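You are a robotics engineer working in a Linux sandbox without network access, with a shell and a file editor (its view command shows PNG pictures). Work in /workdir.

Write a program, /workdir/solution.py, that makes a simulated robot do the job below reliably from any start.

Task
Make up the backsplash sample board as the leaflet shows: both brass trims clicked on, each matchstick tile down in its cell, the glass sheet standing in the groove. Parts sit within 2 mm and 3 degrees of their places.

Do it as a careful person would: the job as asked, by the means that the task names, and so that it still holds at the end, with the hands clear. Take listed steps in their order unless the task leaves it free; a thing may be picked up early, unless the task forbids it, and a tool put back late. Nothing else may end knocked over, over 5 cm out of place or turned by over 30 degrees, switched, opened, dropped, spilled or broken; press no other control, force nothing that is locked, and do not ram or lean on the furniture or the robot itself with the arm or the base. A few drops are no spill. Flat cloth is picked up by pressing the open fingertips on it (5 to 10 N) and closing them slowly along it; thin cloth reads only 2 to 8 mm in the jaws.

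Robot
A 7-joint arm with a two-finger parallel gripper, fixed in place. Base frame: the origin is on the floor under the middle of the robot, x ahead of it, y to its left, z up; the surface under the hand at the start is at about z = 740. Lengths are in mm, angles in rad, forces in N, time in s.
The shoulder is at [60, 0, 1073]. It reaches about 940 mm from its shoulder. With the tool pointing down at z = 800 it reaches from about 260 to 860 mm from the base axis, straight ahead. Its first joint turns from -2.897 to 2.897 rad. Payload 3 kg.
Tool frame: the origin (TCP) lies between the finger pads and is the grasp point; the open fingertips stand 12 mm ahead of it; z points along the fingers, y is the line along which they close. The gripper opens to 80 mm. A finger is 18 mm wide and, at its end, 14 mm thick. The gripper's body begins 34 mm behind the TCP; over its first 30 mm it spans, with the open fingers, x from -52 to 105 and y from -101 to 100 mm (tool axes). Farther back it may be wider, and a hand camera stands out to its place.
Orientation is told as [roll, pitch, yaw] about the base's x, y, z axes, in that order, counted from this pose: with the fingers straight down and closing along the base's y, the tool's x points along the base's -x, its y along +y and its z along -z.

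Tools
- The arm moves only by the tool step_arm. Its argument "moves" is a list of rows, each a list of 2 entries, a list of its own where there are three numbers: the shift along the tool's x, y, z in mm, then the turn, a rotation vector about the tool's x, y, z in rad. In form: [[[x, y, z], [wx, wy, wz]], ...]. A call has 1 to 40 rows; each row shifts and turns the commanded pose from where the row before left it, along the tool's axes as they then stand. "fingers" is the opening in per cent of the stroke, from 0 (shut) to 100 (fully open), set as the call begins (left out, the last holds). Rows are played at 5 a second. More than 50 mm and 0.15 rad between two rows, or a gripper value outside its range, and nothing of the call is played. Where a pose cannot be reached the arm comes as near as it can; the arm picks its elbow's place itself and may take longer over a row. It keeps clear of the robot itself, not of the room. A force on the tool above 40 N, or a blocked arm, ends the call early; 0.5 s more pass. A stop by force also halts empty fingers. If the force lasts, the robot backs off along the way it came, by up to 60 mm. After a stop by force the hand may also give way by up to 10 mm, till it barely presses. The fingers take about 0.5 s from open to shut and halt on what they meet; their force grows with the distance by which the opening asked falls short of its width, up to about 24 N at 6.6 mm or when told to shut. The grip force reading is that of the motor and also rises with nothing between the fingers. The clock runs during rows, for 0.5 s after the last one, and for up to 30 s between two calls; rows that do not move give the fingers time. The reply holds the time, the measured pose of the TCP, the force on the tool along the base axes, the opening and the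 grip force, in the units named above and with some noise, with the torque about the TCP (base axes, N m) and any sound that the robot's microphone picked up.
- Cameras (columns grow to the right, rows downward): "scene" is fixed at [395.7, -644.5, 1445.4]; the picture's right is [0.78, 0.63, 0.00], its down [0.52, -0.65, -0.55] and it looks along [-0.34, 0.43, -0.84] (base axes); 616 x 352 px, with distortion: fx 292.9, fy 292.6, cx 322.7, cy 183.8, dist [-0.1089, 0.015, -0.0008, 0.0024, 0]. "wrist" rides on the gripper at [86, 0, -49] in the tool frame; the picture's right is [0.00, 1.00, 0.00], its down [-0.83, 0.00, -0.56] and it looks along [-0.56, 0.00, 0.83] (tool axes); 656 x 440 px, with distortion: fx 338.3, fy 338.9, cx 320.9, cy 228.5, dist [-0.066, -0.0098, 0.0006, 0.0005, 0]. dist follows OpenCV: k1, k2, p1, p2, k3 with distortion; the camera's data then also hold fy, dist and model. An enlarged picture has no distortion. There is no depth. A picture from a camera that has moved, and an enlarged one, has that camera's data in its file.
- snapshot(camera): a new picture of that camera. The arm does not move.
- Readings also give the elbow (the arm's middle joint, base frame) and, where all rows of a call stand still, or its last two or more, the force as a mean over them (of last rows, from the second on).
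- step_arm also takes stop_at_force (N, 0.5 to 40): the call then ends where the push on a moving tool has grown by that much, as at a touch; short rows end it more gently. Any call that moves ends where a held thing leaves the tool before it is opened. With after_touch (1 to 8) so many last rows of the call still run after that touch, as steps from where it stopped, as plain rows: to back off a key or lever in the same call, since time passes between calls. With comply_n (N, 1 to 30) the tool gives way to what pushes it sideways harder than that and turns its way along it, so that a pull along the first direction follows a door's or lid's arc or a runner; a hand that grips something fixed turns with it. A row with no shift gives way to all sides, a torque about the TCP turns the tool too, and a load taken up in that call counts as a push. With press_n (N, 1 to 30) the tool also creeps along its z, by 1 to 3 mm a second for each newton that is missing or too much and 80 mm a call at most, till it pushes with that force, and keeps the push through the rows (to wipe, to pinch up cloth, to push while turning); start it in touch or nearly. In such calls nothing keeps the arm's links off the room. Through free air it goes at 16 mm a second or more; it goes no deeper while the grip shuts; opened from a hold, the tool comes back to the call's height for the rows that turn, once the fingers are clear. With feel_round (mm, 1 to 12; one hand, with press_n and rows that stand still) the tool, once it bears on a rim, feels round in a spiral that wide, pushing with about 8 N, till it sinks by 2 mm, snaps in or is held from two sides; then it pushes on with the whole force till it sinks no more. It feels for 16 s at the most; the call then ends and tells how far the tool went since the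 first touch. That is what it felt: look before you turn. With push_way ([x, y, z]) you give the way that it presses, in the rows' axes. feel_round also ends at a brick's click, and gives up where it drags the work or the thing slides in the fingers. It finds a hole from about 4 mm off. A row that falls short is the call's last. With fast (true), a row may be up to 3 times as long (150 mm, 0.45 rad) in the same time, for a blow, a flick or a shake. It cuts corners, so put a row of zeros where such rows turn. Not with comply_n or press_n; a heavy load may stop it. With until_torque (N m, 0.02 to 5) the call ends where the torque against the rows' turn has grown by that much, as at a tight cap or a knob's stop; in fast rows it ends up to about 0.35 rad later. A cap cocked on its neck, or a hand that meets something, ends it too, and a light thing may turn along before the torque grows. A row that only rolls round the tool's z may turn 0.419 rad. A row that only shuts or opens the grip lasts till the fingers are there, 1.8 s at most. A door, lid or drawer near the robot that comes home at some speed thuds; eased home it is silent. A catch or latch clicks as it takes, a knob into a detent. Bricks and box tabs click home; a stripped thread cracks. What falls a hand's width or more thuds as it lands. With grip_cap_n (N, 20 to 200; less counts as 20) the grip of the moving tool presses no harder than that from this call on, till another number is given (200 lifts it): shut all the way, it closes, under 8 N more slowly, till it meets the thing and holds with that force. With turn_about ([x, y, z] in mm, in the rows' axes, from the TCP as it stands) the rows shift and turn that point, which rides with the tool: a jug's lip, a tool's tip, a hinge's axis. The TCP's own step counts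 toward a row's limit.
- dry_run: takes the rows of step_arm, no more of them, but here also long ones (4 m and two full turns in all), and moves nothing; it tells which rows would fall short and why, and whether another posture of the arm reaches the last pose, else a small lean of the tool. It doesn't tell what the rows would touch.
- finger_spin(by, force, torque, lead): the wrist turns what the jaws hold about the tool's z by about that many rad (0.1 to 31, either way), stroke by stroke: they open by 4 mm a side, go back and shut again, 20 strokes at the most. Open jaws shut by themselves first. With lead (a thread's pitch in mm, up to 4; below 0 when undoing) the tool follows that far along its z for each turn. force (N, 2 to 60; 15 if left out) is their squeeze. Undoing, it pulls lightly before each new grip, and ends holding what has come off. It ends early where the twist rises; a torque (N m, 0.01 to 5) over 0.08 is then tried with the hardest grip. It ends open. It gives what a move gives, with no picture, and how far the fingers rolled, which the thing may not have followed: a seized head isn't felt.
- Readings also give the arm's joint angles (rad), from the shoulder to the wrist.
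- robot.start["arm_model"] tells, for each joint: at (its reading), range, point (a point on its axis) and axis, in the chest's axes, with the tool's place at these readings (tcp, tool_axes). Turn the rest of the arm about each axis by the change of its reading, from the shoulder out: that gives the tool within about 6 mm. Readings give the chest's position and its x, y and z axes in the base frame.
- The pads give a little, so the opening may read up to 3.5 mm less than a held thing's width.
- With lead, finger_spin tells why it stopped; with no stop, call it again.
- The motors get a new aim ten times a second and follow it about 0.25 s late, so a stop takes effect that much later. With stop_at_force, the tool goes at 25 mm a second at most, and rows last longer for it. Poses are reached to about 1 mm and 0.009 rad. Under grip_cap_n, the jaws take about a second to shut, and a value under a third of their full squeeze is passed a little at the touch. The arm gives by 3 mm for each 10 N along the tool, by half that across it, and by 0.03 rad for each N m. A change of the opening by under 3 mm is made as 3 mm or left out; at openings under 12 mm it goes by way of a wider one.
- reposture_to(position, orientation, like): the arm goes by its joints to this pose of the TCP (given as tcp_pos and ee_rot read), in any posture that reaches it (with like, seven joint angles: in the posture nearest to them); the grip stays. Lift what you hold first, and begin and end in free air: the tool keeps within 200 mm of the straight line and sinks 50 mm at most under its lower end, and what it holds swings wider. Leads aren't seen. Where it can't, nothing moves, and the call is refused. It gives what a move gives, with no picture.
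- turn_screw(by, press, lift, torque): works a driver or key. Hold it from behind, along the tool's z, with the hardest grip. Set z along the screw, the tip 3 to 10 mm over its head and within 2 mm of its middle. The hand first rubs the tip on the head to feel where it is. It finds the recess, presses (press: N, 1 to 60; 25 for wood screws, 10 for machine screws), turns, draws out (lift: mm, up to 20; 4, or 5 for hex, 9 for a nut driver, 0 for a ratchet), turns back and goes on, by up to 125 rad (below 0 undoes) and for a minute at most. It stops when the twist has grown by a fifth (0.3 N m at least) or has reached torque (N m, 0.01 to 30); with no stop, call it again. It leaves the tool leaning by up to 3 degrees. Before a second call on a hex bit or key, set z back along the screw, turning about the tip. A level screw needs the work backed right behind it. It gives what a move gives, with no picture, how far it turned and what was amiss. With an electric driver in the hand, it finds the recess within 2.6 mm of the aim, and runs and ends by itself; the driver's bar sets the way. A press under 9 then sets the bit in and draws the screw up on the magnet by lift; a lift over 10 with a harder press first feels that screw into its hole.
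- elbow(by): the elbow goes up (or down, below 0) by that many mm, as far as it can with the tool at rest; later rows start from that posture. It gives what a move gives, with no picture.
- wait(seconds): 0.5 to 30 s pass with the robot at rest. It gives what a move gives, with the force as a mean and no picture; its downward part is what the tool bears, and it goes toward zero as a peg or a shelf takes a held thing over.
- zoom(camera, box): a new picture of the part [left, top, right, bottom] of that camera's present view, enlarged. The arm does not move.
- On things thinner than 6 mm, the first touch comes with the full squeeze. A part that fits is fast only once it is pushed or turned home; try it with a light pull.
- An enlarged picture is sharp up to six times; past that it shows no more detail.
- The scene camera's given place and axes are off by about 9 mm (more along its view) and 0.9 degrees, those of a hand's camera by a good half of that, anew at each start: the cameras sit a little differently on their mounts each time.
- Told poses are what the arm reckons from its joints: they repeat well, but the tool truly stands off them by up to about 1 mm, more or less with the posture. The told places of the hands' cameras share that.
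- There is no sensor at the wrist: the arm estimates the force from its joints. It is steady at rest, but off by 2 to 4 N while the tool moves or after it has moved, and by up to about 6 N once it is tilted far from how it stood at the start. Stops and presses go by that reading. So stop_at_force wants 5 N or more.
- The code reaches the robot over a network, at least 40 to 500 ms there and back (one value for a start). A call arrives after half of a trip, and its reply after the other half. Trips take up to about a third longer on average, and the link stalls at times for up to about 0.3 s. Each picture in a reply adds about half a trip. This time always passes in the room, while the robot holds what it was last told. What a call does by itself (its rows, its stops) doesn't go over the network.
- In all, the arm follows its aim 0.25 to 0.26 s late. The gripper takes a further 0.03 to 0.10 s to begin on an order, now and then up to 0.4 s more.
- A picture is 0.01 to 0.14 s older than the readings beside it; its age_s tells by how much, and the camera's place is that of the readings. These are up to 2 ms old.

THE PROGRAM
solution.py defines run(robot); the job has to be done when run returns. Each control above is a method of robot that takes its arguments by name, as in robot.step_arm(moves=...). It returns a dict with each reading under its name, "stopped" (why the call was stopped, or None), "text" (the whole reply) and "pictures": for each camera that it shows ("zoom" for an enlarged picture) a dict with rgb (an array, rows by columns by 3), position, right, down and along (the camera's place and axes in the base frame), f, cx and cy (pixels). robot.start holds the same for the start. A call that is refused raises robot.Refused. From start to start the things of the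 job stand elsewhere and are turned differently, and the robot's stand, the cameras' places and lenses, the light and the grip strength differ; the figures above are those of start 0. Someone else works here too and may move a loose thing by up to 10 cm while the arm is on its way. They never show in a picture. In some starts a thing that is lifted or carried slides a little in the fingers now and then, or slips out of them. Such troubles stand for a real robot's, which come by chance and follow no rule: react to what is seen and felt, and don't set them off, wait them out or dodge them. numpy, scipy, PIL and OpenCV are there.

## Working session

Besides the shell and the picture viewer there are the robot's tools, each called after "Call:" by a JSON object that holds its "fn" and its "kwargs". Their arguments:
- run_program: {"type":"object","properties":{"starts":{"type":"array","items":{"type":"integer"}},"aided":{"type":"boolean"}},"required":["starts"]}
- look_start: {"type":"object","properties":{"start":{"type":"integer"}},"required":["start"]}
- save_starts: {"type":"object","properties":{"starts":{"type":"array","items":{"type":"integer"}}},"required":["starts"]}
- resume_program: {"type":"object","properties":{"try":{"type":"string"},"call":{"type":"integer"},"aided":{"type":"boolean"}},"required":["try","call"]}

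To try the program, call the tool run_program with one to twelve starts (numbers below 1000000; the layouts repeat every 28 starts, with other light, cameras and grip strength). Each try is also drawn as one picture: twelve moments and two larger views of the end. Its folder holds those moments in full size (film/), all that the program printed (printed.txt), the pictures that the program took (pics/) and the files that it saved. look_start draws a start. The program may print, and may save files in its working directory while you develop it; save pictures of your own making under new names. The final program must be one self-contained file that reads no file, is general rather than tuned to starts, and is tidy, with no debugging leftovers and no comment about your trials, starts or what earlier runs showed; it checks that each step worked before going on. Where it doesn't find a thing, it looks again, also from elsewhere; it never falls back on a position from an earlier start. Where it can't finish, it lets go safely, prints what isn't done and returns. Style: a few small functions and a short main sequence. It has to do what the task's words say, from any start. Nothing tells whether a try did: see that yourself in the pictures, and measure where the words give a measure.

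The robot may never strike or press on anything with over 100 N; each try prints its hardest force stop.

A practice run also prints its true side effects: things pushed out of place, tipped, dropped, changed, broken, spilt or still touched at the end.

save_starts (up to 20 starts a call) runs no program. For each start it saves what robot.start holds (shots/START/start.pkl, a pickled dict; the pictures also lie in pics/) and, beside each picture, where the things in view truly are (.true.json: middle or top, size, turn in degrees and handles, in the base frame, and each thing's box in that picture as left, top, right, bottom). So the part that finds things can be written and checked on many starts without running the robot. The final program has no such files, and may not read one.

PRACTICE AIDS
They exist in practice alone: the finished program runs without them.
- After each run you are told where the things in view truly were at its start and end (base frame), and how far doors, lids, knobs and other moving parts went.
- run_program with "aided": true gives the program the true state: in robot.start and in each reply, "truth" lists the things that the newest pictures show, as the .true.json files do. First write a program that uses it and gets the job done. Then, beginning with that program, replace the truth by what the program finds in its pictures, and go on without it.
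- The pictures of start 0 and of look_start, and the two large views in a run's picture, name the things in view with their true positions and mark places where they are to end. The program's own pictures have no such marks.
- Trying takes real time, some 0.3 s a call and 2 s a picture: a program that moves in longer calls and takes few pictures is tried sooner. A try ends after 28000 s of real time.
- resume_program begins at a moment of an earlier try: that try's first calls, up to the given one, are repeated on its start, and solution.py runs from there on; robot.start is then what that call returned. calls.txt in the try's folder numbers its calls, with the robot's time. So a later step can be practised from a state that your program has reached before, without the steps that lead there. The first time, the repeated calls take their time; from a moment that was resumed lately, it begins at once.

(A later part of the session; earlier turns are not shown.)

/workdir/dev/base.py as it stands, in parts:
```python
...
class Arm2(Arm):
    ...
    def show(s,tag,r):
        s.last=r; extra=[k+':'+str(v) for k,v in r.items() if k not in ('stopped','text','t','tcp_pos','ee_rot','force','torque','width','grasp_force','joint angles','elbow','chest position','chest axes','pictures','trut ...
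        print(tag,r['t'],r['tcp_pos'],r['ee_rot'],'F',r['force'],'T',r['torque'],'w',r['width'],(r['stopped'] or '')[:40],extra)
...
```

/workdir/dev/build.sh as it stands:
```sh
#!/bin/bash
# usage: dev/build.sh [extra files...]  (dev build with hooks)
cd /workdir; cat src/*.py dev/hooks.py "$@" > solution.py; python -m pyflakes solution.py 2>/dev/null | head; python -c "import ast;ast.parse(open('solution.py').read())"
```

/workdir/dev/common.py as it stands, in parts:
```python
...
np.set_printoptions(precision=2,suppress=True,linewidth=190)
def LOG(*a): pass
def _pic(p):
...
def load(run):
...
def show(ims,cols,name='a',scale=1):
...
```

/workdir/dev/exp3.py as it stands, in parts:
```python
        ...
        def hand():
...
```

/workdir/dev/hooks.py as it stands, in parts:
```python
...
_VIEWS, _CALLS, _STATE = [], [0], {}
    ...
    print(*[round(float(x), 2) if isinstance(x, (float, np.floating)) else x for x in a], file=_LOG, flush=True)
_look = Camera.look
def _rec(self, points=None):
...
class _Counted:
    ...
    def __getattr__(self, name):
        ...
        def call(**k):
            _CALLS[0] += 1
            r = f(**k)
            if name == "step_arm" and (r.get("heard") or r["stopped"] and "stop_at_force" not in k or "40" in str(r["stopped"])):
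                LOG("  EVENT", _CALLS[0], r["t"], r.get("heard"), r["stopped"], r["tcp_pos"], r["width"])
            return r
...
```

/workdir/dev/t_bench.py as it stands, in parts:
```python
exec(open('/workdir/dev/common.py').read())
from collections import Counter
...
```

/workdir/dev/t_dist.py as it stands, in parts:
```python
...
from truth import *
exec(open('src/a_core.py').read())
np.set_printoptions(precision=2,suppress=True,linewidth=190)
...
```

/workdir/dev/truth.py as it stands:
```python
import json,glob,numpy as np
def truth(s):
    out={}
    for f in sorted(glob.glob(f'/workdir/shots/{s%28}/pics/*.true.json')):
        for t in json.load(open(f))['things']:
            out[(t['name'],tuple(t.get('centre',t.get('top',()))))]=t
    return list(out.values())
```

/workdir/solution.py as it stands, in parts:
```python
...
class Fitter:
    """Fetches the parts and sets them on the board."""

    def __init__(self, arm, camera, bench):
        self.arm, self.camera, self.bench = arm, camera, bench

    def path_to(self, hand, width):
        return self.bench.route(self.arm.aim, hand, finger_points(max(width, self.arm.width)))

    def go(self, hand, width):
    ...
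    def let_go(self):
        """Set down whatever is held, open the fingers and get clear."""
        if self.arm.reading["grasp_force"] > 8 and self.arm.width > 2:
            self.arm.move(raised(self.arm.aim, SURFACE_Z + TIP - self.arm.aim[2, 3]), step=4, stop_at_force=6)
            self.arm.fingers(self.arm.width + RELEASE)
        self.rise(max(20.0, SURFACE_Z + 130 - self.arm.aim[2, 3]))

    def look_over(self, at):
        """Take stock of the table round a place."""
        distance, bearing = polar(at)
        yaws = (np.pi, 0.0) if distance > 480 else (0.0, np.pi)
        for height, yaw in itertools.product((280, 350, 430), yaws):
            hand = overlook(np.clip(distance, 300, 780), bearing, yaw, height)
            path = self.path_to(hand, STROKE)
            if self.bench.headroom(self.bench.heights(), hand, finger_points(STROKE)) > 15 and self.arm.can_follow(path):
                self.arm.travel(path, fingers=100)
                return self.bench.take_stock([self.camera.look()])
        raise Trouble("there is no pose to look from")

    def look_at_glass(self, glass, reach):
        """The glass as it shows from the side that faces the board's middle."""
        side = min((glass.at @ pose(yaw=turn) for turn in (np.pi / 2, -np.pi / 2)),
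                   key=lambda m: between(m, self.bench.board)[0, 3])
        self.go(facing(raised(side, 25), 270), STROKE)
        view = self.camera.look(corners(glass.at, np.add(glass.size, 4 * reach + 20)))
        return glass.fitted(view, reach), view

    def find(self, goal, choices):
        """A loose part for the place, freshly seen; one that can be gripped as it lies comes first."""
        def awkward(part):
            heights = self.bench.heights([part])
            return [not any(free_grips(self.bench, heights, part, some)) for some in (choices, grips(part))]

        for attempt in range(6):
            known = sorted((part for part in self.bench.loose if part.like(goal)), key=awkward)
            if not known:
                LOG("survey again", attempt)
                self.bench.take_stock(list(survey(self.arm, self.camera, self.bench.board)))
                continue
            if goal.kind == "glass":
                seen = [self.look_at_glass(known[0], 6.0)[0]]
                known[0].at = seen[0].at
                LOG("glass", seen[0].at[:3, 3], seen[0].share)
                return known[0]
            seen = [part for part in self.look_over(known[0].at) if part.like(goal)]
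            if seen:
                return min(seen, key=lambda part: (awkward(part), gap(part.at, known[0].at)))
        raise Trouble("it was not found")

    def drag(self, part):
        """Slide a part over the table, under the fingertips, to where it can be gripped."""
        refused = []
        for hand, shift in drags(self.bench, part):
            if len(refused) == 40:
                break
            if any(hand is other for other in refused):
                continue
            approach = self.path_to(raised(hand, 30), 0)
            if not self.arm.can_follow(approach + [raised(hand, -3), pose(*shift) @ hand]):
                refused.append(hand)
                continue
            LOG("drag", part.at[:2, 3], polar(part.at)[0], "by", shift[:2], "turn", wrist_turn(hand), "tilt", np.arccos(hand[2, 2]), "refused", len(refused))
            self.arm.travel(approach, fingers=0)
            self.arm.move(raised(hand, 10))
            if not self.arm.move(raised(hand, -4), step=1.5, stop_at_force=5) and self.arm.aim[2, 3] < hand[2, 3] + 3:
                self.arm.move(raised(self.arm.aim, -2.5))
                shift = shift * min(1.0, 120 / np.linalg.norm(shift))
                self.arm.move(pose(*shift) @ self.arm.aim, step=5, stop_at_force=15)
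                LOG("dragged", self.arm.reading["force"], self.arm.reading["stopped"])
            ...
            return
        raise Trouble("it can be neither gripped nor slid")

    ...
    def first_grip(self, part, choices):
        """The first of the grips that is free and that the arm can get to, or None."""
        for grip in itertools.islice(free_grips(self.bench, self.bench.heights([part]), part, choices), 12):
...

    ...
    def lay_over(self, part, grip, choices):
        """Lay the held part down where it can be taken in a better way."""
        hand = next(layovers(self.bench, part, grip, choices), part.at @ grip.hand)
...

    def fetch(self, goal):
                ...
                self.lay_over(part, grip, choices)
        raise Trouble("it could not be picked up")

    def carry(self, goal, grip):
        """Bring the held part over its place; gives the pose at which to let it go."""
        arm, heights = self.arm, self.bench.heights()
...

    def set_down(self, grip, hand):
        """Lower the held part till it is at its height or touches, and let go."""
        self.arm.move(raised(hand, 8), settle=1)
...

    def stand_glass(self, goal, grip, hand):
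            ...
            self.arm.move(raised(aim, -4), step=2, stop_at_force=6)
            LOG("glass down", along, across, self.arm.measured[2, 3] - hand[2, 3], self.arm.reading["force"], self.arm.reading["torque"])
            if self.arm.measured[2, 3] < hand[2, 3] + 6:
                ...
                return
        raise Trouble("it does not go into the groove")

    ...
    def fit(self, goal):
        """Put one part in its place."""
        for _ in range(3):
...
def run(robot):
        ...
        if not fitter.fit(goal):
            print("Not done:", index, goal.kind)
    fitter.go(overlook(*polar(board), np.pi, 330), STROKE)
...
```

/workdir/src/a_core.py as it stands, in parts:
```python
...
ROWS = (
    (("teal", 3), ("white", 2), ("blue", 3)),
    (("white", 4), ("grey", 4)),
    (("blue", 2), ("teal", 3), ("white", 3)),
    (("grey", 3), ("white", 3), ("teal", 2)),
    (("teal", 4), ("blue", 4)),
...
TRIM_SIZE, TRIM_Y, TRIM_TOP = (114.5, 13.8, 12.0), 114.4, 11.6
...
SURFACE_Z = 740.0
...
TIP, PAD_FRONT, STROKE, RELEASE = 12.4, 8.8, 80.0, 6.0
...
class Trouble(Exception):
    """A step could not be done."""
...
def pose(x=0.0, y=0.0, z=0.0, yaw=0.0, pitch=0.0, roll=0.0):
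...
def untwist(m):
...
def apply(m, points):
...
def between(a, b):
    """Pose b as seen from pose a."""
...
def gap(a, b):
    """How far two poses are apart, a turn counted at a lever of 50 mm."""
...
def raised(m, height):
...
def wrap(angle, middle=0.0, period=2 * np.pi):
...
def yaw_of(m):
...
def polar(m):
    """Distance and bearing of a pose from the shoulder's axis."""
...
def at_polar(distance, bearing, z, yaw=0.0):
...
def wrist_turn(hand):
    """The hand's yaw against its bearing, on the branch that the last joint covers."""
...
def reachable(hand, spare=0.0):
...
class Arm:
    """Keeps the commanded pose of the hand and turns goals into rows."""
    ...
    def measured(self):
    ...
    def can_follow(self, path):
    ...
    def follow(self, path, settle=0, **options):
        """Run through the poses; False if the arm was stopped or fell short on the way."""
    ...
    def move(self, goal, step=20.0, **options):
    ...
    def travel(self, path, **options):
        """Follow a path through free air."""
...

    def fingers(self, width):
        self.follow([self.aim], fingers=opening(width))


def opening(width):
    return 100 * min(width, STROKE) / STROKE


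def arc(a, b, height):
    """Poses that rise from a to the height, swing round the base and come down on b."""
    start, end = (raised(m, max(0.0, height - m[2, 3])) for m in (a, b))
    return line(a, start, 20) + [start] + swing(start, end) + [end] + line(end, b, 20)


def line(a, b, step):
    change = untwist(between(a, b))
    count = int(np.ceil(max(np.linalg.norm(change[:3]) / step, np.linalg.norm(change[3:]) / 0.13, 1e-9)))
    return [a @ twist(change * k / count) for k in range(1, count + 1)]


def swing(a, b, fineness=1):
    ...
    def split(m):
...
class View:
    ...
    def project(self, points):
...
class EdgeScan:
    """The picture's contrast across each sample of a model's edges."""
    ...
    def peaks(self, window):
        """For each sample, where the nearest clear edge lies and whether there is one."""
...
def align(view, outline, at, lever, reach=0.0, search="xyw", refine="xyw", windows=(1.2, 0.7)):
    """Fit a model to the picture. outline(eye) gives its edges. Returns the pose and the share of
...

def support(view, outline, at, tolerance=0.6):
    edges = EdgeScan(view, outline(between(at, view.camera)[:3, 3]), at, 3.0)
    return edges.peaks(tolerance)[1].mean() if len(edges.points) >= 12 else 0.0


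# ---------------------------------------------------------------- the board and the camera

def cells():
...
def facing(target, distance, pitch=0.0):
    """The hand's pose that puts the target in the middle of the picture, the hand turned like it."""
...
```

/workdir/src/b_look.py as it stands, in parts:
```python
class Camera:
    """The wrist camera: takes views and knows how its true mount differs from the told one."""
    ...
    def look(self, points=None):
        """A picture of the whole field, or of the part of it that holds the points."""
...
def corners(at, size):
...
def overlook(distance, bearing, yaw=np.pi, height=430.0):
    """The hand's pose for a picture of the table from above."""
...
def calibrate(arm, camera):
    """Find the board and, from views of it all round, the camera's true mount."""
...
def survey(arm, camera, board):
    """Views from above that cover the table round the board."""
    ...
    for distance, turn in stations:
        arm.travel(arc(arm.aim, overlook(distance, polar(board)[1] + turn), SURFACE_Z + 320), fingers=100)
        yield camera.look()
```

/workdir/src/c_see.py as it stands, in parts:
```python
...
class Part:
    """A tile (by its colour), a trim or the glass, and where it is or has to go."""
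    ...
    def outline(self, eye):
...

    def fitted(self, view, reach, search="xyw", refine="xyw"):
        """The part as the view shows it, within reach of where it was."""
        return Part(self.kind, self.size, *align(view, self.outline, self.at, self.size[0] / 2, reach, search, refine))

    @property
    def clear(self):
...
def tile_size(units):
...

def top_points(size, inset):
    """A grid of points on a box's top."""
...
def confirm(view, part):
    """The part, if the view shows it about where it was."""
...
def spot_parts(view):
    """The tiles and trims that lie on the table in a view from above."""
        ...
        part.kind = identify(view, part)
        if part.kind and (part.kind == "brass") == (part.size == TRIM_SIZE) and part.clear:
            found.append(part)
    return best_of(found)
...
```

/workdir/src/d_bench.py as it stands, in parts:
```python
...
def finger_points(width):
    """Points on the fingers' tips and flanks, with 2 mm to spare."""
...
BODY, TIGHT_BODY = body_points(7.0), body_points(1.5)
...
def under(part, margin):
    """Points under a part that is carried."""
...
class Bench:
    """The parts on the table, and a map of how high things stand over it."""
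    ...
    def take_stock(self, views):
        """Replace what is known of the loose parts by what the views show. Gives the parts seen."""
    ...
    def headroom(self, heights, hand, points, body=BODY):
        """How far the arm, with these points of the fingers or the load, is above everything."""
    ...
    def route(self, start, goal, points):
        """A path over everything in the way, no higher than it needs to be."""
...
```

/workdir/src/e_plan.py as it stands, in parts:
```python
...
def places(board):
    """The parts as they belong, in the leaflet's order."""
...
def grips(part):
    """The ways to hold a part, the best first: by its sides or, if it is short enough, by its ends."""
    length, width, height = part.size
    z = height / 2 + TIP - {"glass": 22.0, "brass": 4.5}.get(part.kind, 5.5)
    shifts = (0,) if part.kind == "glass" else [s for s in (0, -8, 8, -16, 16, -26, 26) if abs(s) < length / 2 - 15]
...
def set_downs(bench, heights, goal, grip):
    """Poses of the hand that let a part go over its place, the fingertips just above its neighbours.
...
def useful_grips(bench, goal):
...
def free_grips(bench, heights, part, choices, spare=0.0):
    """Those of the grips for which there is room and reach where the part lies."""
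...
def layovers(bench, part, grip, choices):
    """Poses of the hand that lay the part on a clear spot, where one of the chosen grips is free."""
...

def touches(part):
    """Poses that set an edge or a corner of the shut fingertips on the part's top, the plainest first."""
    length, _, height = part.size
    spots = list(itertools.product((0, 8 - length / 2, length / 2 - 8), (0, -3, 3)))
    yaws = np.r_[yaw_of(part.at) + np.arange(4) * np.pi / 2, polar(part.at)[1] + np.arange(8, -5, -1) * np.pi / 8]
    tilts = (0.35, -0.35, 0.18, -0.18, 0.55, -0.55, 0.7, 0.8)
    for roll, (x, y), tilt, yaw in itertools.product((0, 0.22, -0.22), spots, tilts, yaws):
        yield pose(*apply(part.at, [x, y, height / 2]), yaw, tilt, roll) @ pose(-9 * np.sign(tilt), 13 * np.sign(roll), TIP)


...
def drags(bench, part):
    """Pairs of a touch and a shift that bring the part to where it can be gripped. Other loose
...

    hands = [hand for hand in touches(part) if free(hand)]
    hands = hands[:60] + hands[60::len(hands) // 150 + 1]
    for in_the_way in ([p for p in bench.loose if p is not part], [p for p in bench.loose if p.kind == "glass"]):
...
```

View /workdir/runs/016_start0/film.png

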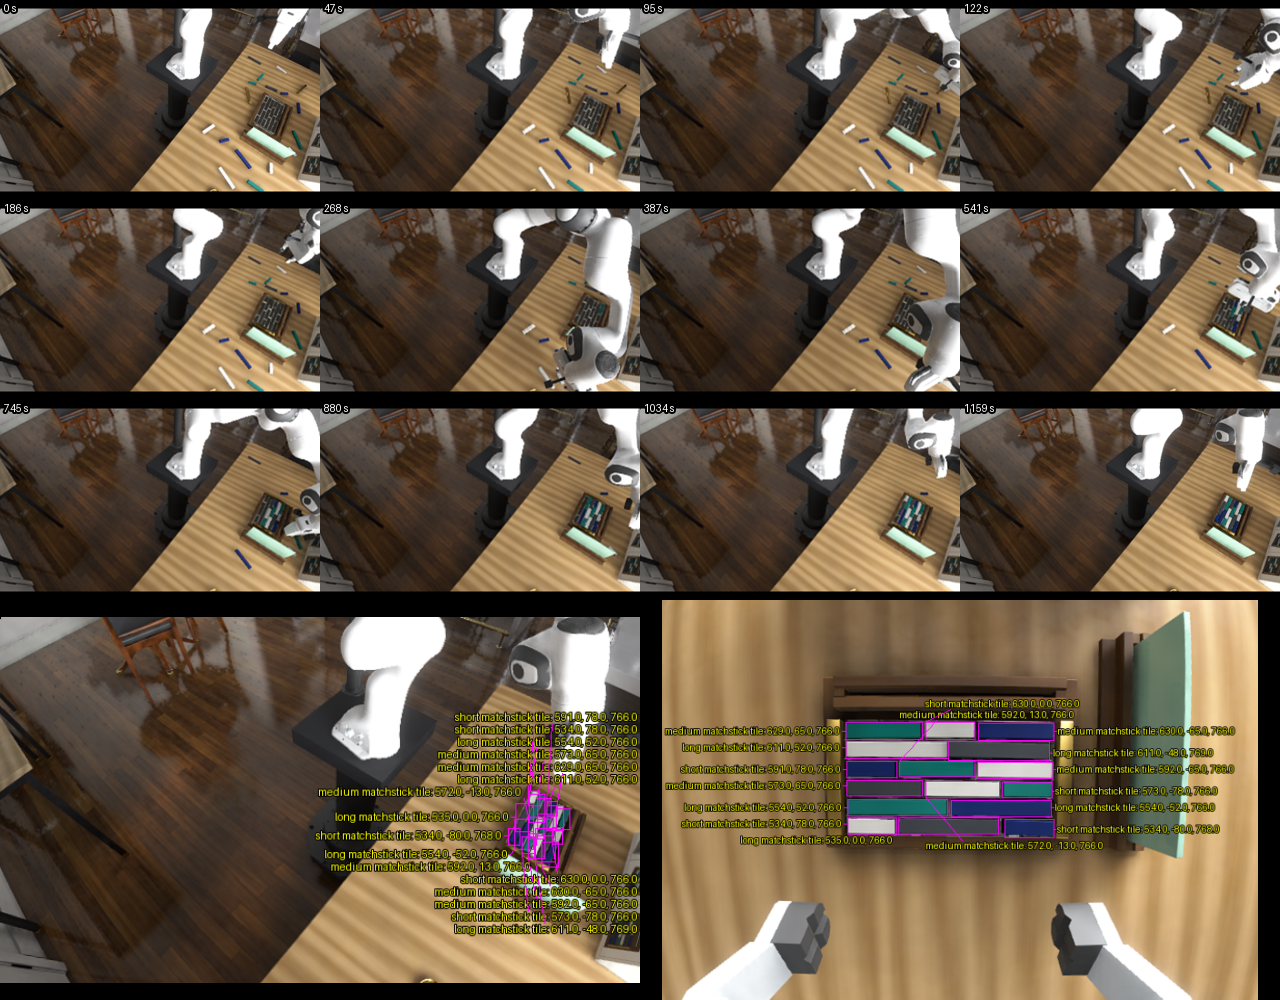

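```bash
cd /workdir && cp -r src dev/src_ctx3 && python - <<'E'
import re
def sub(path, old, new, count=1):
    s=open(path).read()
    assert s.count(old)>=1, (path, old)
    open(path,'w').write(s.replace(old,new,count))

# ---- core
sub('src/a_core.py','''    def fingers(self, width):
        self.follow([self.aim], fingers=opening(width))
''','''    def fingers(self, width):
        self.follow([self.aim], fingers=opening(width))

    @property
    def twisted(self):
        return abs(self.reading["joint angles"][2]) > 1.0

    def untwist_elbow(self):
        """Bring the elbow back into the upright plane through the hand, which has to be in free air."""
        _, lift, _, bend, _, tilt, _ = self.reading["joint angles"]
        like = [polar(self.aim)[1], lift, 0.0, bend, 0.0, tilt, -wrist_turn(self.aim)]
        try:
            self.reading = self.robot.reposture_to(position=list(self.reading["tcp_pos"]),
                                                   orientation=list(self.reading["ee_rot"]), like=like)
        except self.robot.Refused:
            LOG("REPOSTURE REFUSED")
            return
        LOG("reposture", self.reading["joint angles"], untwist(between(self.aim, self.measured)), self.reading["stopped"])
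        self.aim = self.measured
''')
sub('src/a_core.py','''def support(view, outline, at, tolerance=0.6):
    edges = EdgeScan(view, outline(between(at, view.camera)[:3, 3]), at, 3.0)
    return edges.peaks(tolerance)[1].mean() if len(edges.points) >= 12 else 0.0
''','''def support(view, outline, at, tolerance=0.6):
    """The share of a model's edges that the picture shows within the tolerance, or within a pixel."""
    eye = between(at, view.camera)[:3, 3]
    edges = EdgeScan(view, outline(eye), at, 3.0)
    tolerance = max(tolerance, np.linalg.norm(eye) / view.picture["f"])
    return edges.peaks(tolerance)[1].mean() if len(edges.points) >= 12 else 0.0
''')
sub('src/c_see.py','''    def fitted(self, view, reach, search="xyw", refine="xyw"):
        """The part as the view shows it, within reach of where it was."""
        return Part(self.kind, self.size, *align(view, self.outline, self.at, self.size[0] / 2, reach, search, refine))
''','''    def fitted(self, view, reach, **options):
        """The part as the view shows it, within reach of where it was."""
        return Part(self.kind, self.size, *align(view, self.outline, self.at, self.size[0] / 2, reach, **options))
''')
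sub('src/e_plan.py','''{"glass": 22.0, "brass": 4.5}''','''{"glass": 38.0, "brass": 4.5}''')
E
cat > /workdir/dev/t_inhand.py <<'E'
exec(open('/workdir/dev/common.py').read())
import re
run='016_start0'
views,board=load(run); goals=places(board)
txt=open(f'/workdir/runs/{run}/log.txt').read().split('\n')
ims=[]
for i,l in enumerate(txt):
    if l.startswith('====='): goal=goals[int(l.split()[1])]
    if l.startswith('grip '):
        m=re.findall(r'\[(.*?)\]',l); sh=np.array(m[1].split(),float); span=float(l.split(']')[2].split()[0])
    if l.startswith('in hand'):
        v=views[int(txt[i-1].split()[1])]
        res=[]
        for g in grips(goal):
            if g.span==span and np.allclose(np.abs(g.hand[:2,3]),np.abs(sh),atol=.1):
                held=replace(goal,at=v.hand@np.linalg.inv(g.hand))
                s=held.fitted(v,0,refine='xy',windows=(2.5,1.2,0.7))
                free=v.hand[:3,0]
                alt=[support(v,s.outline,pose(*free*d)@s.at) for d in(-3,3)]
                res.append((s.share,between(v.hand,s.at)[:2,3]-between(v.hand,held.at)[:2,3],alt,s))
        b=max(res,key=lambda r:r[0]); print(goal.kind,goal.size[0],span,round(b[0],2),b[1],np.array(b[2]))
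        im=v.rgb.copy()
        for p in v.project(apply(b[3].at,b[3].outline(between(b[3].at,v.camera)[:3,3])[:,:3])): cv2.circle(im,(int(p[0]),int(p[1])),3,(255,0,0),-1)
        ims.append(cv2.resize(im,(330,330)))
show(ims,6,scale=.8)
E
python dev/t_inhand.py; python dev/t_bench.py 010_start0 010_start4 010_start11 010_start19 016_start0; python dev/t_inhand.py >/dev/null
```

```text
brass 114.5 13.8 0.98 [-1.05  0.16] [0.65 0.73]
brass 114.5 13.8 1.0 [0.45 0.14] [0.63 0.77]
teal 74.0 74.0 1.0 [ 0.84 -0.07] [0.52 0.61]
white 48.0 48.0 1.0 [-0.23  0.09] [0.64 0.5 ]
blue 74.0 74.0 1.0 [-0.65  0.35] [0.64 0.52]
white 100.0 15.0 1.0 [-1.67  0.06] [0.75 0.61]
grey 100.0 15.0 0.97 [-0.67 -0.09] [0.75 0.7 ]
blue 48.0 15.0 1.0 [-0.73  0.04] [0.66 0.73]
teal 74.0 15.0 0.98 [-0.62  0.08] [0.64 0.61]
white 74.0 15.0 1.0 [0.29 0.09] [0.59 0.64]
grey 74.0 15.0 0.93 [-1.    0.09] [0.57 0.57]
white 74.0 15.0 0.98 [0.14 0.04] [0.66 0.61]
teal 48.0 15.0 0.98 [-1.17  0.16] [0.61 0.57]
teal 100.0 15.0 0.87 [0.92 0.19] [0.62 0.6 ]
blue 100.0 15.0 1.0 [-0.81  0.04] [0.64 0.59]
white 48.0 15.0 1.0 [-0.46  0.04] [0.64 0.66]
grey 100.0 15.0 0.95 [-0.37  0.08] [0.64 0.75]
blue 48.0 15.0 1.0 [-0.68 -0.02] [0.68 0.66]
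010_start0 6.5 0.01 glass [ 623.21 -190.56  793.  ] 0.3 1.00 missing {} extra {('grey', 48.0): 1, ('glass', 200.0): 1}
010_start4 5.3 0.01 glass [ 563.76 -180.39  793.  ] -0.1 1.00 missing {} extra {('grey', 48.0): 1, ('glass', 200.0): 1}
010_start11 4.3 0.01 glass [682.55 348.33 793.  ] 43.2 1.00 missing {} extra {('glass', 200.0): 1}
010_start19 5.0 0.01 glass [678.45 -98.31 793.  ] -4.2 1.00 missing {} extra {('glass', 200.0): 1}
016_start0 5.7 0.01 glass [ 622.68 -190.14  793.  ] -0.2 0.00 missing {} extra {('grey', 48.0): 2, ('glass', 200.0): 1}
```

View /workdir/v/a.png

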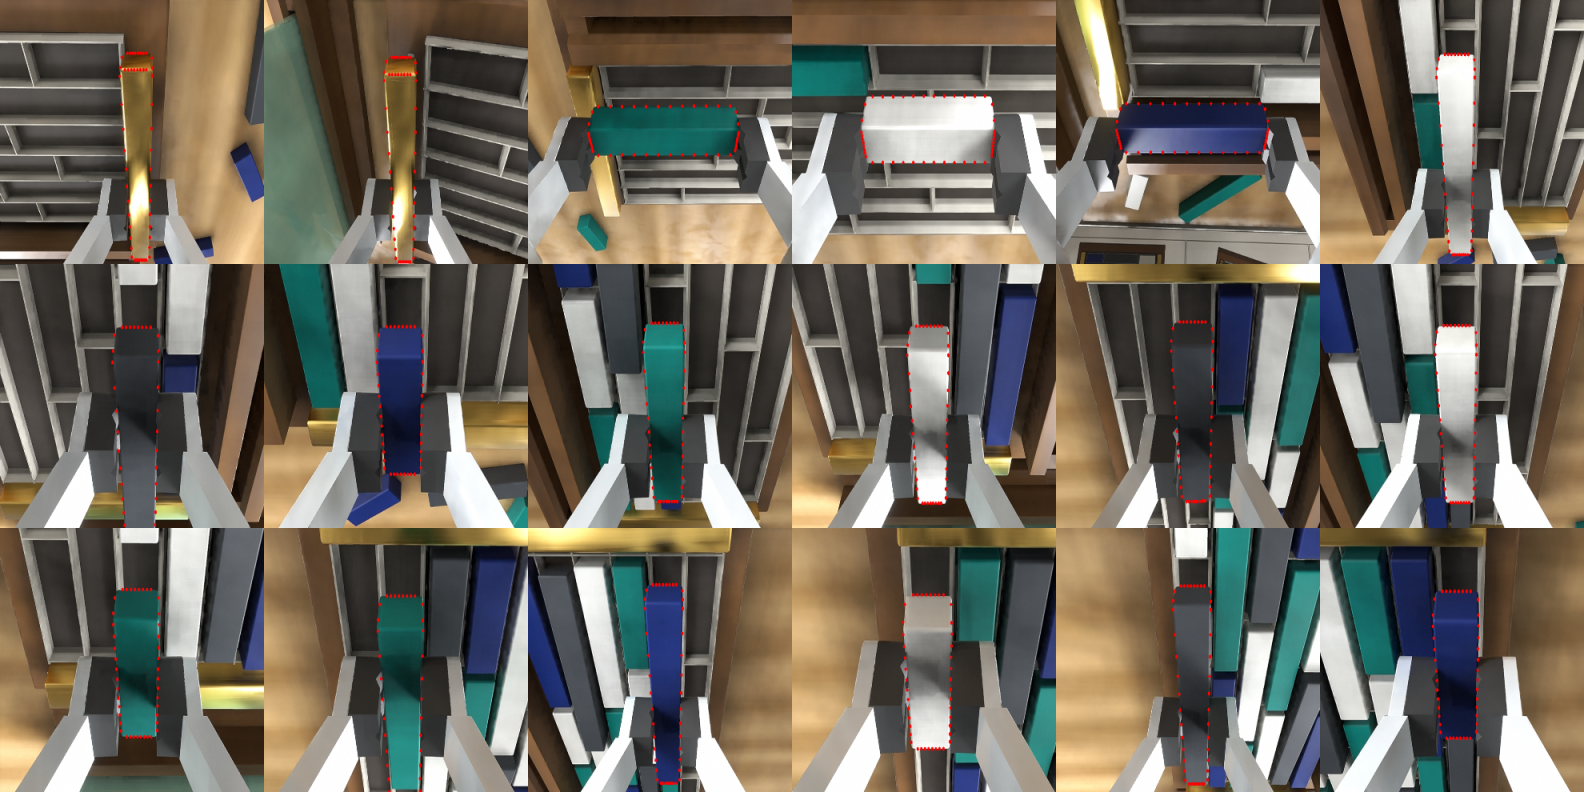

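```bash
cd /workdir && cat > dev/t_false.py <<'E'
exec(open('/workdir/dev/common.py').read())
ims=[]
for run in sys.argv[1:]:
    views,board=load(run); views=views.survey(); s=int(run.split('start')[1])
    T=truth(s)
    for vi,v in enumerate(views):
        for p in spot_parts(v):
            if p.kind=='brass': continue
            d=[np.hypot(*(np.array(t['centre'][:2])-p.at[:2,3]))+abs(t['size'][0]-p.size[0]) for t in T]
            if min(d)>6:
                print(run,vi,p.kind,p.size[0],p.at[:2,3],round(p.share,2),round(min(d)))
                im=v.rgb.copy(); px=v.project(corners(p.at,p.size))
                for q in px: cv2.circle(im,(int(q[0]),int(q[1])),1,(255,0,0),-1)
                c=px.mean(0); ims.append(cv2.resize(cv2.getRectSubPix(im,(200,200),tuple(c)),(300,300)))
if ims: show(ims[:24],6,scale=.8)
E
python dev/t_false.py 010_start0 010_start4 010_start11 010_start19 016_start0
```

```text
010_start0 0 grey 48.0 [ 244.31 -133.68] 0.75 208
010_start0 6 grey 48.0 [ 862.39 -112.04] 0.93 110
010_start4 2 grey 48.0 [725.33  -6.26] 0.8 184
010_start4 4 grey 48.0 [880.48  70.07] 0.84 246
016_start0 0 grey 48.0 [ 244.13 -131.83] 0.75 210
016_start0 2 grey 48.0 [241.47 128.57] 0.73 189
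016_start0 6 grey 48.0 [ 863.7  -112.13] 0.93 112
```

View /workdir/v/a.png

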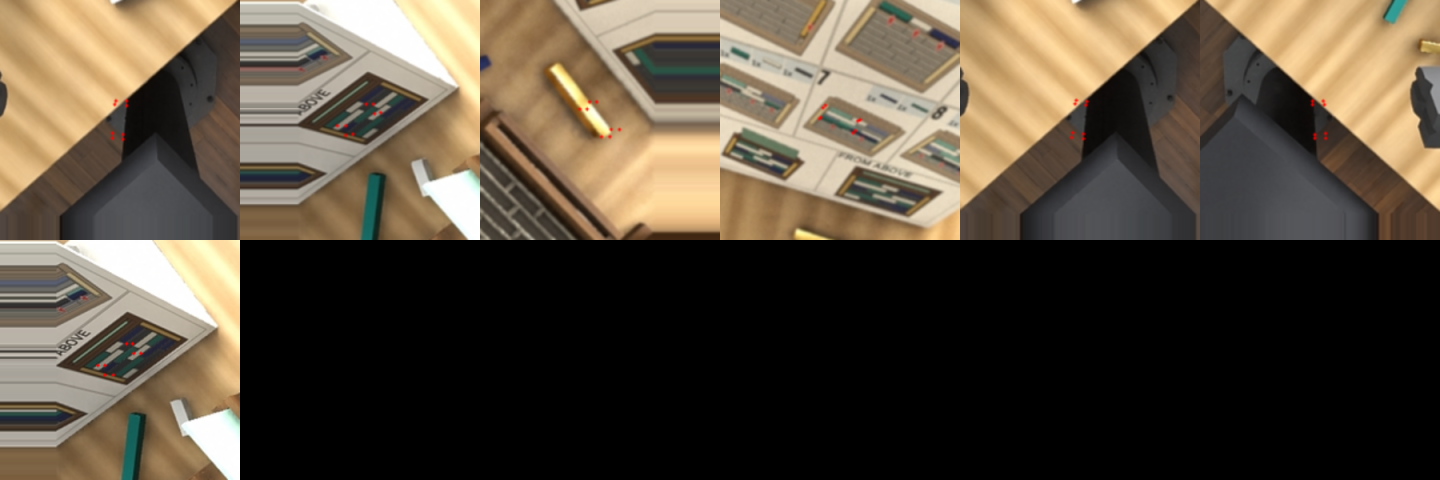

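```bash
cd /workdir && python - <<'E'
def sub(path, old, new, count=1):
    s=open(path).read()
    assert s.count(old)>=1, (path, old)
    open(path,'w').write(s.replace(old,new,count))
sub('src/c_see.py','''        if part.kind and (part.kind == "brass") == (part.size == TRIM_SIZE) and part.clear:
''','''        if (part.kind, part.size) in KIT and part.clear:
''')
sub('src/c_see.py','''def top_points(size, inset):''','''KIT = {(colour, tile_size(units)) for row in ROWS for colour, units in row} | {("brass", TRIM_SIZE)}


def top_points(size, inset):''')
sub('src/e_plan.py','''def touches(part):
    """Poses that set an edge or a corner of the shut fingertips on the part's top, the plainest first."""
    length, _, height = part.size
    spots = list(itertools.product((0, 8 - length / 2, length / 2 - 8), (0, -3, 3)))
    yaws = np.r_[yaw_of(part.at) + np.arange(4) * np.pi / 2, polar(part.at)[1] + np.arange(8, -5, -1) * np.pi / 8]
    tilts = (0.35, -0.35, 0.18, -0.18, 0.55, -0.55, 0.7, 0.8)
    for roll, (x, y), tilt, yaw in itertools.product((0, 0.22, -0.22), spots, tilts, yaws):
        yield pose(*apply(part.at, [x, y, height / 2]), yaw, tilt, roll) @ pose(-9 * np.sign(tilt), 13 * np.sign(roll), TIP)
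''','''def touches(part, alongs):
    """Poses that set an edge or a corner of the shut fingertips on the part's top, the plainest first."""
    yaws = np.r_[yaw_of(part.at) + np.array([1, 3, 0, 2]) * np.pi / 2, polar(part.at)[1] + np.arange(8, -5, -1) * np.pi / 8]
    tilts = (0.35, -0.35, 0.55, -0.55, 0.18, -0.18, 0.7, 0.8)
    for roll, x, y, tilt, yaw in itertools.product((0, 0.22, -0.22), alongs, (0, -3, 3), tilts, yaws):
        spot = pose(*apply(part.at, [x, y, part.size[2] / 2]), yaw, tilt, roll)
        yield spot @ pose(-9 * np.sign(tilt), 13 * np.sign(roll), TIP)


def nudges(bench, part, goal):
    """Pairs of a touch and a shift that move a part to its place, by the end that is farther off."""
    heights, tips = bench.heights(), finger_points(0) + [0, 0, 5]
    off = between(goal.at, part.at)
    along = (part.size[0] / 2 - 12) * np.sign(off[1, 3] * yaw_of(off)) if abs(yaw_of(off)) * part.size[0] > 2 else 0.0
    shift = np.r_[(apply(goal.at, [along, 0, 0]) - apply(part.at, [along, 0, 0]))[:2], 0]
    for hand in touches(part, [along]):
        if reachable(hand) and bench.headroom(heights, hand, tips, TIGHT_BODY) > 3:
            yield hand, shift * (1 + 1 / np.linalg.norm(shift))
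''')
sub('src/e_plan.py','''    hands = [hand for hand in touches(part) if free(hand)]
''','''    end = part.size[0] / 2 - 8
    hands = [hand for hand in touches(part, (0, -end, end)) if free(hand)]
''')
sub('src/b_look.py','''        arm.travel(arc(arm.aim, overlook(distance, polar(board)[1] + turn), SURFACE_Z + 320), fingers=100)
        yield camera.look()
''','''        arm.travel(arc(arm.aim, overlook(distance, polar(board)[1] + turn), SURFACE_Z + 320), fingers=100)
        yield camera.look()
        if arm.twisted and distance < 500:
            arm.untwist_elbow()
''')
E
cat > src/f_act.py <<'E'


# ---------------------------------------------------------------- the handwork

class Fitter:
    """Fetches the parts and sets them on the board."""

    def __init__(self, arm, camera, bench):
        self.arm, self.camera, self.bench = arm, camera, bench

    def path_to(self, hand, width):
        return self.bench.route(self.arm.aim, hand, finger_points(max(width, self.arm.width)))

    def go(self, hand, width):
        self.arm.travel(self.path_to(hand, width), fingers=opening(width))

    def rise(self, height):
        self.arm.move(raised(self.arm.aim, height))

    def let_go(self):
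        """Set down whatever is held, open the fingers and get clear."""
        if self.arm.reading["grasp_force"] > 8 and self.arm.width > 2:
            self.arm.move(raised(self.arm.aim, SURFACE_Z + TIP - self.arm.aim[2, 3]), step=4, stop_at_force=6)
            self.arm.fingers(self.arm.width + RELEASE)
        self.rise(max(20.0, SURFACE_Z + 150 - self.arm.aim[2, 3]))

    def ease_posture(self):
        if self.arm.twisted:
            self.go(at_polar(450, polar(self.bench.board)[1], SURFACE_Z + 280), self.arm.width)
            self.arm.untwist_elbow()

    def view_from_above(self, at, heights, points=None):
        """A view straight down on a place, from the first of the heights that has room for the hand."""
        distance, bearing = polar(at)
        yaws = (np.pi, 0.0) if distance > 600 else (0.0, np.pi)
        for height, yaw in itertools.product(heights, yaws):
            hand = overlook(np.clip(distance, 300, 780), bearing, yaw, height)
            path = self.path_to(hand, STROKE)
            if self.bench.headroom(self.bench.heights(), hand, finger_points(STROKE)) > 15 and self.arm.can_follow(path):
                self.arm.travel(path, fingers=100)
                return self.camera.look(points)
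        raise Trouble("there is no pose to look from")

    def look_at_glass(self, glass):
        """The glass as it shows from the side that faces the board's middle."""
        side = min((glass.at @ pose(yaw=turn) for turn in (np.pi / 2, -np.pi / 2)),
                   key=lambda m: between(m, self.bench.board)[0, 3])
        self.go(facing(raised(side, 25), 270), STROKE)
        view = self.camera.look(corners(glass.at, np.add(glass.size, 50)))
        seen = glass.fitted(view, 6.0)
        full = seen.fitted(view, 0.0, refine="xyzpw")
        LOG("glass seen", seen.at[:3, 3], untwist(between(glass.at, seen.at))[[0, 1, 5]] * [1, 1, 57], seen.share, "full", untwist(between(glass.at, full.at)) * [1, 1, 1, 57, 57, 57], full.share)
        return seen

    def find(self, goal, choices):
        """A loose part for the place; one that can be gripped as it lies comes first."""
        def awkward(part):
            heights = self.bench.heights([part])
            return [not any(free_grips(self.bench, heights, part, some)) for some in (choices, grips(part))]

        for _ in range(6):
            part = min((part for part in self.bench.loose if part.like(goal)), key=awkward, default=None)
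            if part is None:
                LOG("survey again")
                self.bench.take_stock(list(survey(self.arm, self.camera, self.bench.board)))
            elif part.kind == "glass":
                seen = self.look_at_glass(part)
                if seen.clear:
                    part.at = seen.at
                    return part
            elif part.clear:
                return part
            else:
                self.bench.take_stock([self.view_from_above(part.at, (280, 350, 430))])
                self.bench.loose = [other for other in self.bench.loose if other is not part]
        raise Trouble("it was not found")

    def slide(self, plans):
        """Slide a part under the fingertips, by the first of the plans that the arm can follow."""
        refused = []
        for hand, shift in plans:
            if len(refused) == 40:
                break
            if any(hand is other for other in refused):
                continue
            approach = self.path_to(raised(hand, 30), 0)
            if not self.arm.can_follow(approach + [raised(hand, -3), pose(*shift) @ hand]):
                refused.append(hand)
                continue
            LOG("slide", hand[:3, 3], polar(hand)[0], "by", shift[:2], "turn", wrist_turn(hand), "tilt", np.arccos(hand[2, 2]), "refused", len(refused))
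            self.arm.travel(approach, fingers=0)
            self.arm.move(raised(hand, 12))
            shift = shift * min(1.0, 120 / np.linalg.norm(shift))
            touched = not self.arm.move(raised(hand, -4), step=1.5, stop_at_force=5)
            LOG("touched", touched, self.arm.aim[2, 3] - hand[2, 3])
            if touched and self.arm.aim[2, 3] < hand[2, 3] + 6:
                self.arm.move(raised(self.arm.aim, -2.5))
                self.arm.move(pose(*shift) @ self.arm.aim, step=min(5, np.linalg.norm(shift) / 3), stop_at_force=15)
                LOG("slid", self.arm.reading["force"], self.arm.reading["stopped"])
            self.rise(50)
            return shift
        raise Trouble("it can be neither gripped nor slid")

    def first_grip(self, part, choices):
        """The first of the grips that is free and that the arm can get to, or None."""
        for grip in itertools.islice(free_grips(self.bench, self.bench.heights([part]), part, choices), 12):
            hand = part.at @ grip.hand
            if self.arm.can_follow(self.path_to(raised(hand, 75), grip.gape) + [raised(hand, -2)]):
                LOG("grip", part.at[:2, 3], polar(part.at)[0], grip.hand[:2, 3], grip.span, grip.gape, "turn", wrist_turn(hand), "q", self.arm.reading["joint angles"])
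                return grip

    def seen_grip(self, part, grip):
        """The grip as the camera shows it; None if the part is not about where it should be in the fingers."""
        if not -3.5 < self.arm.width - grip.span < 1.0:
            return None
        if part.kind == "glass":
            return grip
        held = replace(part, at=self.arm.measured @ np.linalg.inv(grip.hand))
        view = self.camera.look(corners(held.at, np.add(held.size, (30, 30, 10))))
        held.at = view.hand @ np.linalg.inv(grip.hand)
        seen = held.fitted(view, 0.0, refine="xy", windows=(2.5, 1.2, 0.7))
        LOG("in hand", between(view.hand, seen.at)[:3, 3], (between(view.hand, seen.at) - between(view.hand, held.at))[:2, 3], seen.share, TRUTH(view.hand))
        return replace(grip, hand=between(seen.at, view.hand)) if seen.share > 0.8 else None

    def pick(self, part, grip):
        """Take the part and tell how it is held; None, with the hand clear again, if that fails."""
        self.go(raised(part.at @ grip.hand, 75), grip.gape)
        seen = part
        if part.kind != "glass":
            seen = confirm(self.camera.look(corners(part.at, np.add(part.size, (40, 40, 0)))), part)
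            LOG("hover", seen and (untwist(between(part.at, seen.at))[[0, 1, 5]] * [1, 1, 57], round(seen.share, 2)), TRUTH(part.at))
        if seen is None:
            return None
        hand = seen.at @ grip.hand
        self.arm.move(raised(hand, 42 if part.kind == "glass" else 13))
        if self.arm.move(hand, step=3, settle=1, stop_at_force=7):
            self.arm.fingers(0)
            LOG("gripped", grip.span, self.arm.width, self.arm.reading["grasp_force"], self.arm.measured[2, 3] - hand[2, 3])
            held = self.seen_grip(part, grip)
            if held:
                return held
            self.arm.fingers(grip.gape)
        LOG("PICK FAILED", self.arm.reading["stopped"])
        self.rise(60)
        return None

    def bring(self, part, grip, hand):
        """Carry the held part to a pose of the hand. If it slips out, it is looked for under the hand."""
        load = under(replace(part, at=np.linalg.inv(grip.hand)), 6.0)
        self.bench.loose.remove(part)
        try:
            self.arm.travel(self.bench.route(self.arm.aim, hand, np.vstack([load, finger_points(grip.span)])))
            if self.arm.width < grip.span - 3.5:
                raise Trouble("it slipped out of the fingers")
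        except Trouble:
            fallen = pose(*self.arm.aim[:2, 3], part.at[2, 3], yaw_of(self.arm.aim @ np.linalg.inv(grip.hand)))
            self.bench.loose.append(replace(part, at=fallen, share=0.0))
            raise

    def lay_over(self, part, grip, choices):
        """Lay the held part down where it can be taken in a better way."""
        hand = next(layovers(self.bench, part, grip, choices), part.at @ grip.hand)
        LOG("layover", hand[:2, 3])
        self.bring(part, grip, raised(hand, 16))
        self.set_down(grip, hand)
        self.bench.loose.append(replace(part, at=raised(hand, -0.5) @ np.linalg.inv(grip.hand)))

    def fetch(self, goal):
        """Get a part for the place into the fingers; gives the part and how it is held."""
        choices = useful_grips(self.bench, goal)
        for _ in range(14):
            self.ease_posture()
            part = self.find(goal, choices)
            useful = self.first_grip(part, choices)
            grip = useful or self.first_grip(part, grips(part))
            held = grip and self.pick(part, grip)
            if held and useful:
                return part, held
            if held:
                self.lay_over(part, held, choices)
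            elif grip is None:
                part.at = pose(*self.slide(drags(self.bench, part))) @ part.at
            part.share = 0.0
        raise Trouble("it could not be picked up")

    def carry(self, part, goal, grip):
        """Bring the held part over its place; gives the pose at which to let it go."""
        heights = self.bench.heights([part])
        hand = max(set_downs(self.bench, heights, goal, grip), default=None,
                   key=lambda m: (round(m[2, 2], 3), -abs(wrist_turn(m) - wrist_turn(self.arm.aim))))
        if hand is None:
            raise Trouble("there is no room to set it down")
        self.bring(part, grip, raised(hand, 32 if goal.kind == "glass" else 16))
        grip = self.seen_grip(goal, grip) or grip
        return min(set_downs(self.bench, heights, goal, grip), key=lambda m: gap(m, hand), default=hand)

    def set_down(self, grip, hand):
        """Lower the held part till it is at its height or touches, and let go."""
        self.arm.move(raised(hand, 8), settle=1)
        self.arm.move(hand, step=2, settle=1, stop_at_force=6)
        LOG("down", self.arm.measured[:3, 3] - hand[:3, 3], hand[2, 3], self.arm.reading["force"], bool(self.arm.reading["stopped"]))
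        self.arm.fingers(grip.span + RELEASE)
        self.rise(30)

    def stand_glass(self, goal, grip, hand):
        """Lower the glass into the groove, feeling along it if an end is caught; True if it stands there."""
        tries = [(along, 0) for along in (0, 2.5, -2.5, 5, -5)] + [(0, 2), (0, -2)] + [(along, 0) for along in (8, -8, 11, -11)]
        for offset in tries:
            aim = pose(*goal.at[:3, :2] @ offset) @ hand
            self.rise(max(0.0, aim[2, 3] + 26 - self.arm.aim[2, 3]))
            self.arm.move(raised(aim, 26), settle=1)
            self.arm.move(raised(aim, -4), step=2, stop_at_force=6)
            LOG("glass down", offset, self.arm.measured[2, 3] - hand[2, 3], self.arm.reading["force"], self.arm.reading["torque"])
            if self.arm.measured[2, 3] < hand[2, 3] + 6:
                break
        else:
            raise Trouble("it does not go into the groove")
        self.arm.fingers(grip.span + 14)
        self.rise(70)
        self.bench.loose.append(goal)
        seen = self.look_at_glass(goal)
        return seen.clear and gap(seen.at, goal.at) < 4

    def press(self, goal):
        """Press on the middle of a tile or a trim; gives how far its top stays above where it belongs."""
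        heights = self.bench.heights()
        hands = [goal.at @ pose(0, 0, goal.size[2] / 2 + TIP, turn) for turn in np.arange(4) * np.pi / 2]
        hand = min(filter(reachable, hands),
                   key=lambda m: (self.bench.headroom(heights, m, np.empty((0, 3)), TIGHT_BODY) < 0,
                                  abs(wrist_turn(m) - wrist_turn(self.arm.aim))))
        self.go(raised(hand, 28), 0)
        self.arm.move(raised(hand, 14))
        self.arm.move(raised(hand, -9), step=2, stop_at_force=26 if goal.kind == "brass" else 8)
        height = self.arm.measured[2, 3] - hand[2, 3]
        LOG("pressed", height, self.arm.reading["force"], self.arm.snaps)
        self.rise(70)
        return height

    def seat(self, goal):
        """Press a tile or a trim home, nudging it where it is caught; True if it is in its place then."""
        snaps = self.arm.snaps
        for _ in range(6):
            height = self.press(goal)
            view = self.camera.look(corners(goal.at, np.add(goal.size, (40, 40, 0))))
            seen = goal.fitted(view, 0.0, windows=(2.0, 1.2, 0.7))
            LOG("laid", untwist(between(goal.at, seen.at))[[0, 1, 5]] * [1, 1, 57], seen.share, TRUTH(goal.at))
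            if self.arm.snaps > snaps if goal.kind == "brass" else abs(height) < 1.2 and seen.clear:
                return True
            view = self.view_from_above(goal.at, (190, 240, 300), corners(goal.at, np.add(goal.size, (70, 70, 0))))
            seen = replace(goal, at=raised(goal.at, max(height, 0.0))).fitted(view, 6.0)
            off = gap(pose(*seen.at[:2, 3], goal.at[2, 3], yaw_of(seen.at)), goal.at)
            LOG("NOT SEATED", untwist(between(goal.at, seen.at))[[0, 1, 5]] * [1, 1, 57], seen.share, TRUTH(goal.at))
            if not seen.clear or height < -3:
                return False
            if off < 1.0 and height < 2.0 and goal.kind != "brass":
                return True
            if off >= 0.5:
                self.slide(nudges(self.bench, seen, goal))
        return False

    def fit(self, goal):
        """Put one part in its place."""
        for _ in range(4):
            try:
                part, grip = self.fetch(goal)
                hand = self.carry(part, goal, grip)
                if goal.kind == "glass":
                    return self.stand_glass(goal, grip, hand)
                self.set_down(grip, hand)
                done = self.seat(goal)
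                self.bench.laid.append(goal)
                return done
            except Trouble as trouble:
                LOG("TROUBLE", trouble, self.arm.reading["text"][:900].replace("\n", " | "))
                self.let_go()
        return False


def run(robot):
    arm = Arm(robot)
    camera = Camera(arm)
    board = calibrate(arm, camera)
    LOG("SURVEY")
    fitter = Fitter(arm, camera, Bench(board, list(survey(arm, camera, board))))
    LOG("board", board[:2, 3], np.degrees(yaw_of(board)), len(fitter.bench.loose))
    for index, goal in enumerate(places(board)):
        LOG("=====", index, goal.kind, goal.size[0], "call", _CALLS[0])
        if not fitter.fit(goal):
            print("Not done:", index, goal.kind)
    view = fitter.view_from_above(board, (330, 430))
    for goal in places(board):
        seen = goal.fitted(view, 3.0)
        LOG("final", goal.kind, untwist(between(goal.at, seen.at))[[0, 1, 5]] * [1, 1, 57], seen.share)
E
python - <<'E'
p='/workdir/dev/hooks.py'
s=open(p).read()
s=s.replace('''            r = f(**k)
''','''            r = f(**k)
            if name == "zoom": _STATE["truth"] = r.get("truth")
''')
s=s.replace('''_look = Camera.look''','''def TRUTH(at):
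    T = _STATE.get("truth")
    if not T: return ""
    T = T["things"] if isinstance(T, dict) else T
    T = [t for t in T if "centre" in t]
    if not T: return ""
    t = min(T, key=lambda t: np.linalg.norm(np.array(t["centre"]) - at[:3, 3]))
    m = between(at, pose(*t["centre"], np.radians(t["yaw"])))
    return "| true %s %s yaw %.0f tilt %s" % (t["name"][:6], np.round(m[:3, 3], 1), np.degrees(wrap(yaw_of(m), 0, np.pi)), t["tilt"])
_look = Camera.look''')
open(p,'w').write(s)
E
dev/build.sh; sed -i 's/^def LOG(\*a): pass/def LOG(*a): pass\ndef TRUTH(*a): return ""/' dev/common.py; python dev/t_plan.py 010_start0 010_start4 010_start11 010_start19; df -h /workdir | tail -1; du -sh runs/016_start0 runs/016_start0/*
```

```text
010_start0 3:lay ; 14:blue100 r591 d24 t0.35; 15:white48 r708 d72 t0.18
010_start4 1:brass114 r662 d48 t0.35; 8:teal74 r589 d72 t0.35; 15:white48 r814 d48 t0.35; 17:blue48 r224 d80 t0.35
010_start11 1:brass114 r836 d64 t0.35; 11:white74 r858 d88 t0.55; 13:teal100 r860 d88 t0.55; 14:blue100 r701 d80 t0.35; 15:white48 r843 d88 t0.59; 17:blue48 r841 d72 t0.35
010_start19 1:brass114 r794 d24 t0.35; 8:teal74 r885 d128 t0.70; 14:blue100 r719 d184 t0.35; 16:grey100 r816 d56 t0.18
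/dev/vda        252G  2.0G   80G   3% /
87M	runs/016_start0
```

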